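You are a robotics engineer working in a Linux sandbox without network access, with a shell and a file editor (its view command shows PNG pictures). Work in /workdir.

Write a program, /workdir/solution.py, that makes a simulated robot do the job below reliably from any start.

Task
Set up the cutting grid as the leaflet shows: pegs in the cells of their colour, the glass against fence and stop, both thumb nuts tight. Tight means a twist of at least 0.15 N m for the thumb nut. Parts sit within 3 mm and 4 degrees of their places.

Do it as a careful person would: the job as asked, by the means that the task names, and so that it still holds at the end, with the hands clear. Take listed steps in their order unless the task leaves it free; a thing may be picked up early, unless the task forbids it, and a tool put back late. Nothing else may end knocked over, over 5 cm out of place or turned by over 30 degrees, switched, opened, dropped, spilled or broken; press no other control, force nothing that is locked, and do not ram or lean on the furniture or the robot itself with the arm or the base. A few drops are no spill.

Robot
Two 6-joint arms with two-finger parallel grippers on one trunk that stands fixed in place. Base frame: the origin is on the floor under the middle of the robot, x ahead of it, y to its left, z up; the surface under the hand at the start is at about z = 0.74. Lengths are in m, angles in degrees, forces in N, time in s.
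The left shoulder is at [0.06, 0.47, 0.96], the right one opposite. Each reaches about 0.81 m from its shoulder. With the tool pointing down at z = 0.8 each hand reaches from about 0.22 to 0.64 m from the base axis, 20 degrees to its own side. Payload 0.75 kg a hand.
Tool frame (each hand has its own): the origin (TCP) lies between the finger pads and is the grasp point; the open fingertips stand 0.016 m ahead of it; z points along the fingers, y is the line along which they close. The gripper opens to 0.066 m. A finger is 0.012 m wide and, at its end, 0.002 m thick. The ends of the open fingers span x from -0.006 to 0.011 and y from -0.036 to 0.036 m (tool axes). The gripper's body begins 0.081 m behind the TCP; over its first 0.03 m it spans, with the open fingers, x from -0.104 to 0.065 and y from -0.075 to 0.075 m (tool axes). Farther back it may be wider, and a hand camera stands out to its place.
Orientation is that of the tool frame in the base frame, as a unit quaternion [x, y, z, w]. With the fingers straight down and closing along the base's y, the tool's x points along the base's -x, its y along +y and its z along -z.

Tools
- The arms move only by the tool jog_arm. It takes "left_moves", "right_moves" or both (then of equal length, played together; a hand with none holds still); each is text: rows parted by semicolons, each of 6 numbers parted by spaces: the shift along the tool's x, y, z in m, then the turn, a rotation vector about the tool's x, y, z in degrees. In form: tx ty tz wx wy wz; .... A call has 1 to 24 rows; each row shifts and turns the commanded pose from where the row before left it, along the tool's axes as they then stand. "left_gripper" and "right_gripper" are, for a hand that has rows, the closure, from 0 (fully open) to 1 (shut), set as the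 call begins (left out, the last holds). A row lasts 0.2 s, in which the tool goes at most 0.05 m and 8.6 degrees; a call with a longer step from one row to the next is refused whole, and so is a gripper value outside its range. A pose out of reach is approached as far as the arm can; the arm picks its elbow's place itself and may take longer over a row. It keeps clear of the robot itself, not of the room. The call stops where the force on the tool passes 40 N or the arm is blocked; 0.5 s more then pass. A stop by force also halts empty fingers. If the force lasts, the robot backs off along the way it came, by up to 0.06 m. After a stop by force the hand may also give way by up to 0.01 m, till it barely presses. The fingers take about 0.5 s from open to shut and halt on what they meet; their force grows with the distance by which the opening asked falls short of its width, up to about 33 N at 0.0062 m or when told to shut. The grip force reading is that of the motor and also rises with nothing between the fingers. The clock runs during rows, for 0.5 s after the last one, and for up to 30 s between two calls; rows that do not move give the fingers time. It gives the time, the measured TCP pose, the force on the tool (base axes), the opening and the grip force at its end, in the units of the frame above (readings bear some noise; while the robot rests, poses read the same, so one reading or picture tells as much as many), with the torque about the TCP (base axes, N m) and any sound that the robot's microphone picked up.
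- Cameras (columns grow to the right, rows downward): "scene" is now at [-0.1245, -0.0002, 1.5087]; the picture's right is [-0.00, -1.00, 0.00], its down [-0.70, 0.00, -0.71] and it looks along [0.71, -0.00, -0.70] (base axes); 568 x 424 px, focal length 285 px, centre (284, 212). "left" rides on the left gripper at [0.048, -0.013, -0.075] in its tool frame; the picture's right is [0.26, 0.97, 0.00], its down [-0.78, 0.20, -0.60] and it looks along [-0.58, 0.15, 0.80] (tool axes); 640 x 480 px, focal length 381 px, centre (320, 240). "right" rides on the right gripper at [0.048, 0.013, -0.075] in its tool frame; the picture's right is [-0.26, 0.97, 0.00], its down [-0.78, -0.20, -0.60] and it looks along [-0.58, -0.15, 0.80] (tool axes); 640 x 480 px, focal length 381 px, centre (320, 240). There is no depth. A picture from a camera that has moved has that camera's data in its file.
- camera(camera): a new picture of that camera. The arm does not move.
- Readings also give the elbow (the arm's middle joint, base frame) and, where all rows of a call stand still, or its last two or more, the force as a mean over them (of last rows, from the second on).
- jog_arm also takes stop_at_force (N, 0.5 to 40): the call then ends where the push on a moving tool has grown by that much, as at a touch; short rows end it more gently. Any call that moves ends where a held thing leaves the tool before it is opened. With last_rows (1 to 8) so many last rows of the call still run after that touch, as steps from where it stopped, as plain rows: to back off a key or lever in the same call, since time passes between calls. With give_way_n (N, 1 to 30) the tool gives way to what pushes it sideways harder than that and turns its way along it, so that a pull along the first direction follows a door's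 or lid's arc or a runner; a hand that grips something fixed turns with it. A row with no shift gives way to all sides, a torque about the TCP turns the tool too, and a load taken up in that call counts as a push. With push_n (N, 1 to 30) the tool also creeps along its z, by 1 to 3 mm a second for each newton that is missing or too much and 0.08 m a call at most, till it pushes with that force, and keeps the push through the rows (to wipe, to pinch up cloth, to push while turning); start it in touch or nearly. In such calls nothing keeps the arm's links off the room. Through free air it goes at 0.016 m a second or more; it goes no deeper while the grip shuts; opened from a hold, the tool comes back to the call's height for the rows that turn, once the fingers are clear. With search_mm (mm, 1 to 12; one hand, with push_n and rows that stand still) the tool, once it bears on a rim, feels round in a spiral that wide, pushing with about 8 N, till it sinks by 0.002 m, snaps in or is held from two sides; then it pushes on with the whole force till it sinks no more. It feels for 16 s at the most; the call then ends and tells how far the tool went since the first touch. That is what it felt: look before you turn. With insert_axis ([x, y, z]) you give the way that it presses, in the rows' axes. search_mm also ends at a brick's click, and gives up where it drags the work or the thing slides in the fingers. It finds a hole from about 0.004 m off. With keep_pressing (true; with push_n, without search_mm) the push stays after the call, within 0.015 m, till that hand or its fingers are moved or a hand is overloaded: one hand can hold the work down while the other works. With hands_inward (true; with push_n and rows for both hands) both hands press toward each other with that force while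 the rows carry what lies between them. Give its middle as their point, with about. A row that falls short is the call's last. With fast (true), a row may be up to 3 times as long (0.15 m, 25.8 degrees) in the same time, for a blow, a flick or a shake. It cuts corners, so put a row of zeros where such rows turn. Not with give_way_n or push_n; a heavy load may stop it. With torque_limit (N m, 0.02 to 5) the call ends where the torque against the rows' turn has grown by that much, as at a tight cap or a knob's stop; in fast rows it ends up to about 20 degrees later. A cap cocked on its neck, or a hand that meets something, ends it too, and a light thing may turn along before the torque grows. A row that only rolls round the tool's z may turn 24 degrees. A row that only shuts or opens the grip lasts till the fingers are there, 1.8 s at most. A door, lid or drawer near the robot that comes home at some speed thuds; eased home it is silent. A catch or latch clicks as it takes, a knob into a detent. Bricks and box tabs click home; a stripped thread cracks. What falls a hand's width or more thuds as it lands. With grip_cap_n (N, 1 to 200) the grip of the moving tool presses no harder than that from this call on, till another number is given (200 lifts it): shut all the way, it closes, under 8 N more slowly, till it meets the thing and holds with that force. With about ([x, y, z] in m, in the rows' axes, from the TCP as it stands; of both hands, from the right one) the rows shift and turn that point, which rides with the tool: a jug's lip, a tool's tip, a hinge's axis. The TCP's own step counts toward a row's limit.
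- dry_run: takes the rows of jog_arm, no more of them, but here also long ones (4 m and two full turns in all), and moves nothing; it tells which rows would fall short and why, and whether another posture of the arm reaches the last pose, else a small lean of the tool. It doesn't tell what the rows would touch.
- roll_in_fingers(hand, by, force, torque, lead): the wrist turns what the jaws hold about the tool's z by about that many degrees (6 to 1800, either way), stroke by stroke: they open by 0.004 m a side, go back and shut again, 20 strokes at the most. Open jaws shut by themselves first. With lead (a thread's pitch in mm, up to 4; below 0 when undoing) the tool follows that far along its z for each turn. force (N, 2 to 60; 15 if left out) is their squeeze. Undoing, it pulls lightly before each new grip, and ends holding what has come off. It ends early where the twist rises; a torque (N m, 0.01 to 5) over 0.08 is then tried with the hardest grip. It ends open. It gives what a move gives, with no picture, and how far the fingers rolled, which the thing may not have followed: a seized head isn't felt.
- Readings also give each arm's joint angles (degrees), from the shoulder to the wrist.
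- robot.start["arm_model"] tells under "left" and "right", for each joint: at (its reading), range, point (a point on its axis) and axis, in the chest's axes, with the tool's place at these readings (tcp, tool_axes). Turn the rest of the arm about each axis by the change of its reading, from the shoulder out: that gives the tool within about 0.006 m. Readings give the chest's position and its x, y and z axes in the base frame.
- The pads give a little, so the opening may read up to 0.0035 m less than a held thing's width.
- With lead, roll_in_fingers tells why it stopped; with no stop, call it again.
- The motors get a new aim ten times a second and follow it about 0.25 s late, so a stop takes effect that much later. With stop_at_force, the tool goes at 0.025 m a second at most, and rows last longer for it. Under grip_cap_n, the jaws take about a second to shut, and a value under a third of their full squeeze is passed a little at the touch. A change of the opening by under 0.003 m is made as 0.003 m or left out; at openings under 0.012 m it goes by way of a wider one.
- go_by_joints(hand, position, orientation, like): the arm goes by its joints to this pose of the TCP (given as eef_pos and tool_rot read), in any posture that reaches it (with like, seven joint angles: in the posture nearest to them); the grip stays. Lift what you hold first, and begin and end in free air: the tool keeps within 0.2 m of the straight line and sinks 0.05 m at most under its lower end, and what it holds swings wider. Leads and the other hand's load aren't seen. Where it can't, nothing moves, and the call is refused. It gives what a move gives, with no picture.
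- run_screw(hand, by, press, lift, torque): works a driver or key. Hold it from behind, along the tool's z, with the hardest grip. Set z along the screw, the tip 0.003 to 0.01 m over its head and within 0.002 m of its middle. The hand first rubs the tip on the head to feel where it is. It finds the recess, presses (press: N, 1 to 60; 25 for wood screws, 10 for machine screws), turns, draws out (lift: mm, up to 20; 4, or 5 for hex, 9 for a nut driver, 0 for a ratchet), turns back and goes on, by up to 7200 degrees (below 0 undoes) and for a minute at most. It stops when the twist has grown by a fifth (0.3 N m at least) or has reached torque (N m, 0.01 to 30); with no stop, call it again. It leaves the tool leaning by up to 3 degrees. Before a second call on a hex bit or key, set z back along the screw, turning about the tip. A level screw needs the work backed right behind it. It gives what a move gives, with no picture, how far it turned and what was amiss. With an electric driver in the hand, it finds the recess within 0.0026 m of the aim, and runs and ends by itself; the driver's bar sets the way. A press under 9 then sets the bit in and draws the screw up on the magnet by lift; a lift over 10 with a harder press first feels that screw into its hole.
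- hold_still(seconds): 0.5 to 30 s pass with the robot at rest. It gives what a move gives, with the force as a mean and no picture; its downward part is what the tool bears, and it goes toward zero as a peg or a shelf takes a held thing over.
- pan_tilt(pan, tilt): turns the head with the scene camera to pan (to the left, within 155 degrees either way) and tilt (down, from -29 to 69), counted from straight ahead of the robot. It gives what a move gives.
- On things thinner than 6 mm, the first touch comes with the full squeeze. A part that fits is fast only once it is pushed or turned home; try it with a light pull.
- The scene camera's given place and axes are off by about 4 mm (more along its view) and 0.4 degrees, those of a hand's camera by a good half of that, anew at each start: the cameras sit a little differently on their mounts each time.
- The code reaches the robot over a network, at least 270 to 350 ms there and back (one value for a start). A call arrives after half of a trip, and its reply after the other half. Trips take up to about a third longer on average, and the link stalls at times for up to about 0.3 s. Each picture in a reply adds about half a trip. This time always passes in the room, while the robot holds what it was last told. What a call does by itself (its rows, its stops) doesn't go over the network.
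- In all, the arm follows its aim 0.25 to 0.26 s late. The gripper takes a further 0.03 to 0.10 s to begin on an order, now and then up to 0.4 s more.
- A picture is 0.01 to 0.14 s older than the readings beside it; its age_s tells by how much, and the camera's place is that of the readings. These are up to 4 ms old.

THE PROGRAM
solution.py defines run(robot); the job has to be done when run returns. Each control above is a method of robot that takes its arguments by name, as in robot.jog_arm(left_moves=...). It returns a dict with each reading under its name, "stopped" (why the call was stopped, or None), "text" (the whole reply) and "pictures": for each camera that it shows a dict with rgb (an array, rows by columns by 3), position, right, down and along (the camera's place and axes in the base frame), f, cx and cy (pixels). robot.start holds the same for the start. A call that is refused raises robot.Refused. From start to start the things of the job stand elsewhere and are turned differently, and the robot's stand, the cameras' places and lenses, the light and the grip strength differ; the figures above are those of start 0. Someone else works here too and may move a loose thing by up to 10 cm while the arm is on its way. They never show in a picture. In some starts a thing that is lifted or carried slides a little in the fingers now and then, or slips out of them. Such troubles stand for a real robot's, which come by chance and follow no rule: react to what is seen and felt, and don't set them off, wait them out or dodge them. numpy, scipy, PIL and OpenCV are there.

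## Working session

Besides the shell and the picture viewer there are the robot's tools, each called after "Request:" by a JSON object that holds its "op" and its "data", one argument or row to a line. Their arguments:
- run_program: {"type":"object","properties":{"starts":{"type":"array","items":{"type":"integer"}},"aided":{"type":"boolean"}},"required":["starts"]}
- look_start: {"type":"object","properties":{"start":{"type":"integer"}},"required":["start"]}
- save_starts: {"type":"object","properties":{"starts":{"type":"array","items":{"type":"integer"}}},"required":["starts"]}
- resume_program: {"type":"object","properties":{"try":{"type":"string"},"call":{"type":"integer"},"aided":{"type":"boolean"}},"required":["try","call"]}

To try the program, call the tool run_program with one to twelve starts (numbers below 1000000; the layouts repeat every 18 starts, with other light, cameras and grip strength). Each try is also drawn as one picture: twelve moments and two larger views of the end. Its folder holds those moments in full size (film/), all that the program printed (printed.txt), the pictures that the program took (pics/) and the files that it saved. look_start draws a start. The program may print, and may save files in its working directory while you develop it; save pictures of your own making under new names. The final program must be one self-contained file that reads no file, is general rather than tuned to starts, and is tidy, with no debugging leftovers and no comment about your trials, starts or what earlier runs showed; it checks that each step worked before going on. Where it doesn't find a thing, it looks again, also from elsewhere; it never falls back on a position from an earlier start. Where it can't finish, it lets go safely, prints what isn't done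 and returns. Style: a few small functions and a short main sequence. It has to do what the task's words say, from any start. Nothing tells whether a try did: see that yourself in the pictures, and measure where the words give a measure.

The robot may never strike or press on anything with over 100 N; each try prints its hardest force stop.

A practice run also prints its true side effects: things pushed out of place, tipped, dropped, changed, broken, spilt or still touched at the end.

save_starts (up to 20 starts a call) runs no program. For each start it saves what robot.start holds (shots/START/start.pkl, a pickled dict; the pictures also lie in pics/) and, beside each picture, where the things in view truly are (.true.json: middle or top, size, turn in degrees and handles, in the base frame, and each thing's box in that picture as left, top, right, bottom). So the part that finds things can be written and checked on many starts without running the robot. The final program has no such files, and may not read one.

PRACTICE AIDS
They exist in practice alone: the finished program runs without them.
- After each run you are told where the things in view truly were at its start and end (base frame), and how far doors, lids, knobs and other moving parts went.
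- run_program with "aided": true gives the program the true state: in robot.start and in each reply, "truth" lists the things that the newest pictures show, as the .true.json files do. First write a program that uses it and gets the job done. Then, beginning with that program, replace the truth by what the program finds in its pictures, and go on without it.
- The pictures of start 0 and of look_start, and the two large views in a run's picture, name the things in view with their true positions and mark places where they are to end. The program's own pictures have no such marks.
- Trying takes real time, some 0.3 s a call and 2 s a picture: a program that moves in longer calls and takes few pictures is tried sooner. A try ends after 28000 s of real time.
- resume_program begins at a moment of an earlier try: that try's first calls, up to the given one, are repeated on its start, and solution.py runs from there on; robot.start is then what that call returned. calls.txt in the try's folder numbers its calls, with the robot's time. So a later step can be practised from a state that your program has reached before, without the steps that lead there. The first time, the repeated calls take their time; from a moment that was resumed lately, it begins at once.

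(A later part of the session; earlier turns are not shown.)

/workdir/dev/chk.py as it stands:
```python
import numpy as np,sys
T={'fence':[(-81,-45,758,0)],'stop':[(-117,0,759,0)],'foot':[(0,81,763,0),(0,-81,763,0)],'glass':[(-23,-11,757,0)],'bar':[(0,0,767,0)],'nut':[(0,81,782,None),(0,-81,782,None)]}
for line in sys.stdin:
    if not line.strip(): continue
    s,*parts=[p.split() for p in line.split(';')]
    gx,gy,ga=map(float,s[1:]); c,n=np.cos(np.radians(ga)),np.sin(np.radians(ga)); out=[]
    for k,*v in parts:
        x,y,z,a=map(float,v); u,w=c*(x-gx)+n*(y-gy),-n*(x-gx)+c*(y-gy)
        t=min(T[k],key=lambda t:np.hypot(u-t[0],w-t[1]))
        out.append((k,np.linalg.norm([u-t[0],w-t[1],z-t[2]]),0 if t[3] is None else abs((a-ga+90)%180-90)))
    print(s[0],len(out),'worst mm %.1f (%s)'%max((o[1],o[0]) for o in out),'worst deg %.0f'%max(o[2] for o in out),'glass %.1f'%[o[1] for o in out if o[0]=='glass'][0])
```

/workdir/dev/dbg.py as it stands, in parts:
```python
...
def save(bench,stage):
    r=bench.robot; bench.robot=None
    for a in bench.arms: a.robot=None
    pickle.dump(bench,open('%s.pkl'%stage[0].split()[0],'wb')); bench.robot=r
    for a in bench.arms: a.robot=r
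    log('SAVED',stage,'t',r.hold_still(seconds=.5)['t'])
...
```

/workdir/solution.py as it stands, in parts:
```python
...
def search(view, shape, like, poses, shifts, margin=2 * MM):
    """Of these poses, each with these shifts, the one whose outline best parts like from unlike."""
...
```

```bash
cd /workdir/dev; python chk.py <<'E'
202 343 -60 -98; fence 310 27 758 82; stop 360 56 759 -98; foot 263 -48 763 -100; foot 423 -71 763 81; glass 335 -35 757 82; bar 343 -60 767 82; nut 263 -48 782 0; nut 423 -71 782 0
203 382 -91 -99; fence 350 -5 758 -99; stop 400 24 759 81; foot 302 -79 763 80; foot 462 -104 763 -100; glass 375 -67 757 -99; bar 382 -91 767 81; nut 462 -104 782 0; nut 302 -79 782 0
204 347 -74 -91; fence 303 8 758 -91; stop 349 44 759 -91; foot 428 -75 763 -91; foot 266 -73 763 -92; glass 337 -50 757 -91; bar 348 -74 767 -91; nut 266 -73 782 0; nut 428 -75 782 0
205 359 -57 84; fence 396 -142 758 -96; stop 348 -174 759 -96; foot 440 -65 763 -96; foot 279 -49 763 83; glass 368 -81 757 -96; bar 360 -58 767 85; nut 440 -65 782 0; nut 279 -49 782 0
206 337 -53 -97; fence 302 33 758 83; stop 351 63 759 -97; foot 418 -63 763 82; foot 257 -43 763 83; glass 329 -29 757 -97; bar 337 -53 767 -96; nut 257 -43 782 0; nut 418 -63 782 0
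207 340 -68 -86; fence 290 10 758 94; stop 332 49 759 -86; foot 421 -63 763 -87; glass 327 -46 757 -86; bar 341 -68 767 -86; nut 259 -73 782 0; nut 421 -63 782 0
208 346 -66 -92; fence 304 17 758 88; stop 351 51 759 -92; foot 265 -63 763 86; foot 427 -69 763 87; glass 336 -43 757 -92; bar 346 -66 767 -93; nut 427 -69 782 0; nut 265 -63 782 0
209 337 -70 -89; fence 291 10 758 91; stop 335 47 759 91; foot 418 -68 763 -90; foot 256 -71 763 -90; glass 326 -47 757 -89; bar 338 -69 767 91; nut 418 -68 782 0; nut 256 -71 782 0
210 395 -96 -21; fence 303 -109 758 159; stop 285 -54 759 159; foot 424 -20 763 -21; foot 365 -172 763 -21; glass 370 -98 757 -21; bar 395 -96 767 -21; nut 424 -20 782 0; nut 365 -172 782 0
211 363 -95 -4; fence 279 -134 758 -4; stop 246 -87 759 176; foot 369 -14 763 -4; glass 340 -105 757 -5; bar 364 -94 767 176; nut 357 -176 782 0; nut 369 -14 782 0
212 368 -96 -9; fence 281 -127 758 171; stop 253 -77 759 171; foot 382 -16 763 -9; glass 345 -103 757 -10; bar 369 -96 767 -9; nut 382 -16 782 0; nut 356 -176 782 0
213 370 -101 -8; fence 284 -135 758 -8; stop 254 -85 759 172; foot 381 -21 763 172; foot 359 -181 763 171; glass 346 -108 757 172; bar 371 -101 767 -8; nut 381 -21 782 0; nut 359 -181 782 0
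E
python - <<'E'
import glob,re
from PIL import Image,ImageDraw
W,H=480,360
sheet=Image.new('RGB',(4*W,3*H))
for k,s in enumerate(range(202,214)):
    fs=sorted(glob.glob(f'/workdir/runs/074_start{s}/pics/*.png'),key=lambda f:int(re.search(r'(\d+)_\w+\.png',f).group(1)))
    im=Image.open(fs[-1]).convert('RGB').resize((W,H)).point(lambda v:min(255,int(v*1.25))); ImageDraw.Draw(im).text((5,5),f'{s} {fs[-1].split("/")[-1]}',fill='yellow')
    sheet.paste(im,(k%4*W,k//4*H))
sheet.save('v.png')
E
cd ../runs; cat 07[34]_start*/printed.txt | sed 's/row [0-9]*//' | sort | uniq -c | sort -rn | cut -c1-140; echo slips in tries: $(grep -l "slipped" 07[34]_start*/printed.txt | wc -l); echo drops in tries: $(grep -l "left the tool" 07[34]_start*/printed.txt | wc -l); cmp /workdir/solution.py 074_start213/solution.py && echo same; grep -n -i -E "import |#.*(trial|start [0-9]|run [0-9]|debug)" /workdir/solution.py
```

```text
202 8 worst mm 0.8 (glass) worst deg 2 glass 0.8
203 8 worst mm 1.1 (fence) worst deg 1 glass 0.5
204 8 worst mm 1.0 (stop) worst deg 1 glass 1.0
205 8 worst mm 1.4 (bar) worst deg 1 glass 0.5
206 8 worst mm 0.6 (nut) worst deg 1 glass 0.2
207 7 worst mm 1.0 (bar) worst deg 1 glass 0.5
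208 8 worst mm 0.9 (stop) worst deg 2 glass 0.4
209 8 worst mm 1.4 (bar) worst deg 1 glass 0.4
210 8 worst mm 1.0 (nut) worst deg 0 glass 0.4
211 7 worst mm 1.4 (bar) worst deg 1 glass 1.0
212 7 worst mm 1.5 (glass) worst deg 1 glass 1.5
213 8 worst mm 1.0 (bar) worst deg 1 glass 0.8
     24 The cutting grid is set up.
     11 Trouble: the fence has slipped in the fingers
      5 Trouble: the foot has slipped in the fingers
      5 Trouble: the bar has slipped in the fingers
      3 Trouble: the glass has slipped in the fingers
      3 Trouble: the foot is not where it was seen
      2 Trouble: the stop is not where it was seen
      2 Trouble: the stop has slipped in the fingers
      2 Trouble: the left arm did not get there: stopped in  (left hand): the held thing left the tool; the commanded pose is now the measur
      2 Trouble: the grid is not where it was seen
      2 Trouble: the fence is not where it was seen
      1 Trouble: the right arm did not get there: stopped in  (right hand): the held thing left the tool; the commanded pose is now the meas
      1 Trouble: the nut is not where it was seen
      1 Trouble: the glass does not sit right
      1 Trouble: the fingers did not get the nut
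      1 Trouble: the fingers did not get the bar
      1 Trouble: the bar does not go in
slips in tries: 13
drops in tries: 3
same
7:import collections
8:import itertools
10:import cv2
11:import numpy as np
12:from scipy.ndimage import map_coordinates
13:from scipy.optimize import least_squares
14:from scipy.spatial.transform import Rotation
```

View /workdir/dev/v.png

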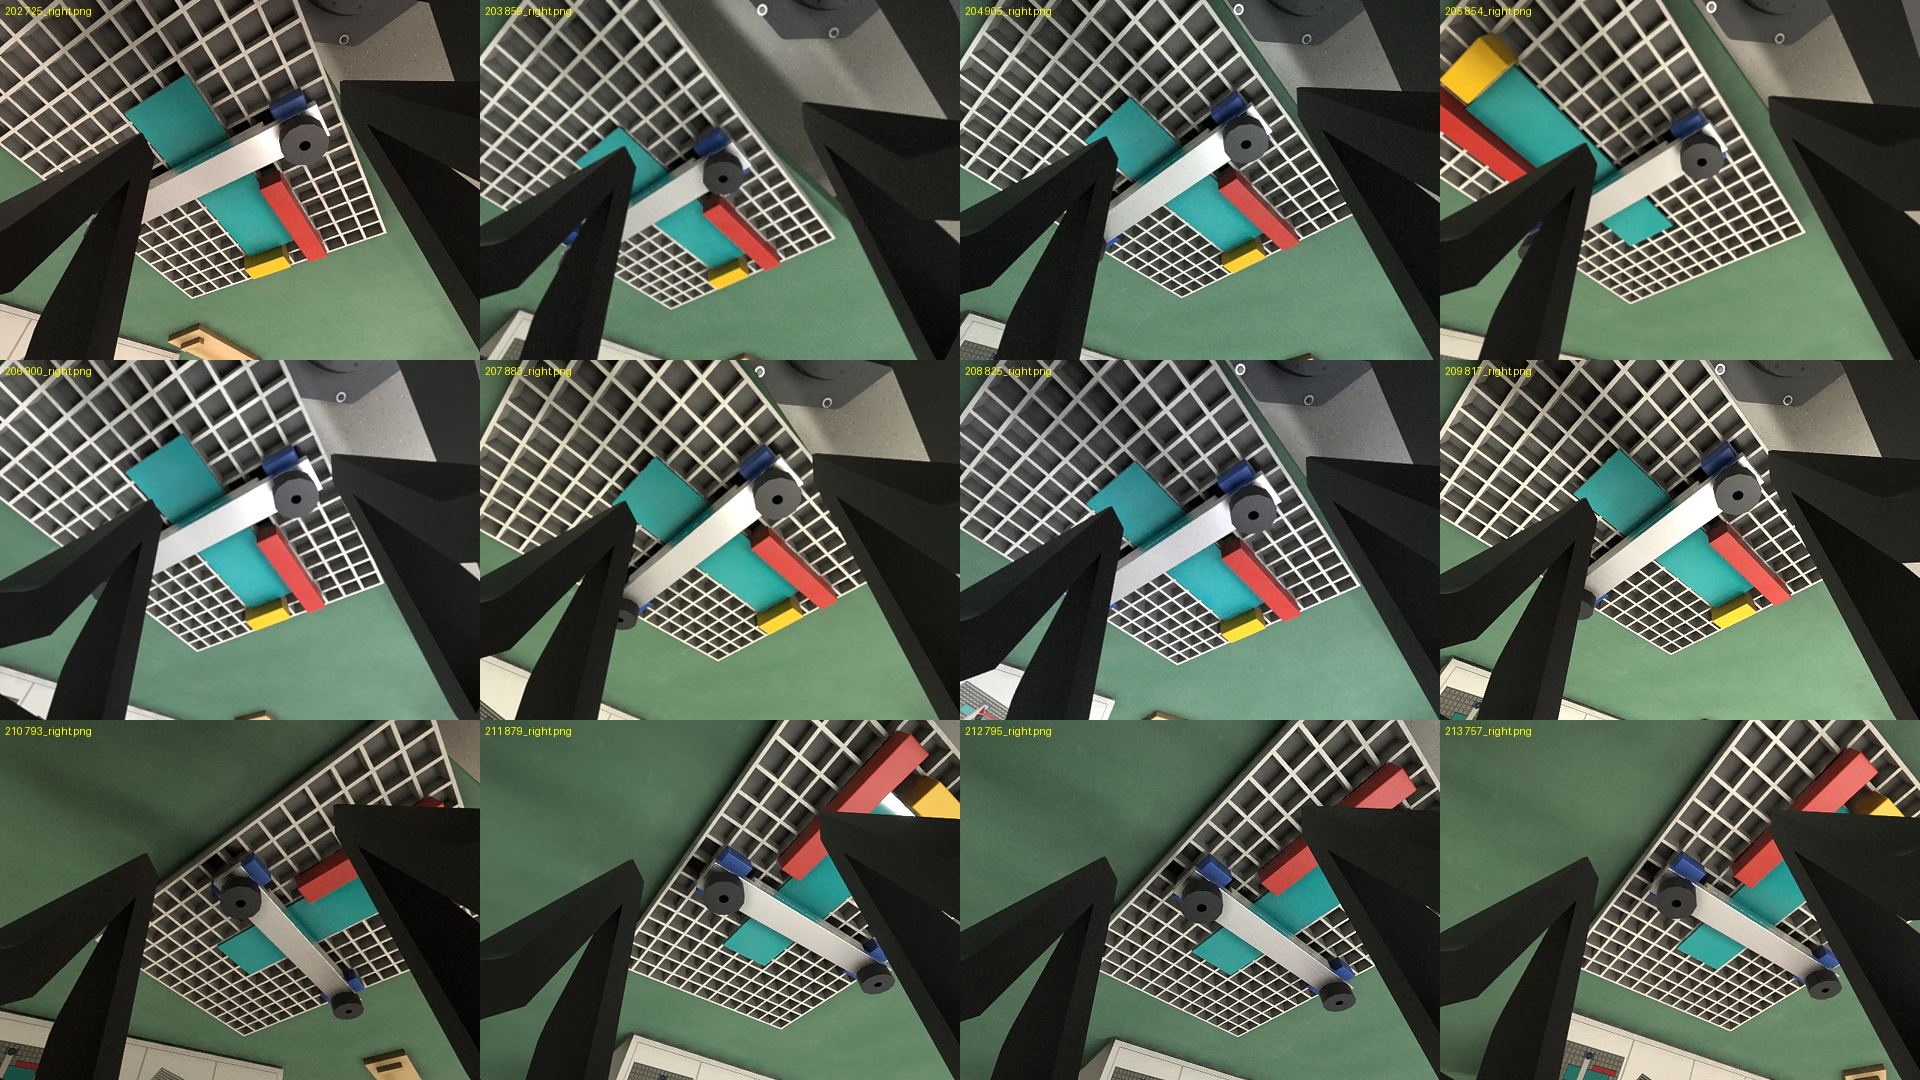

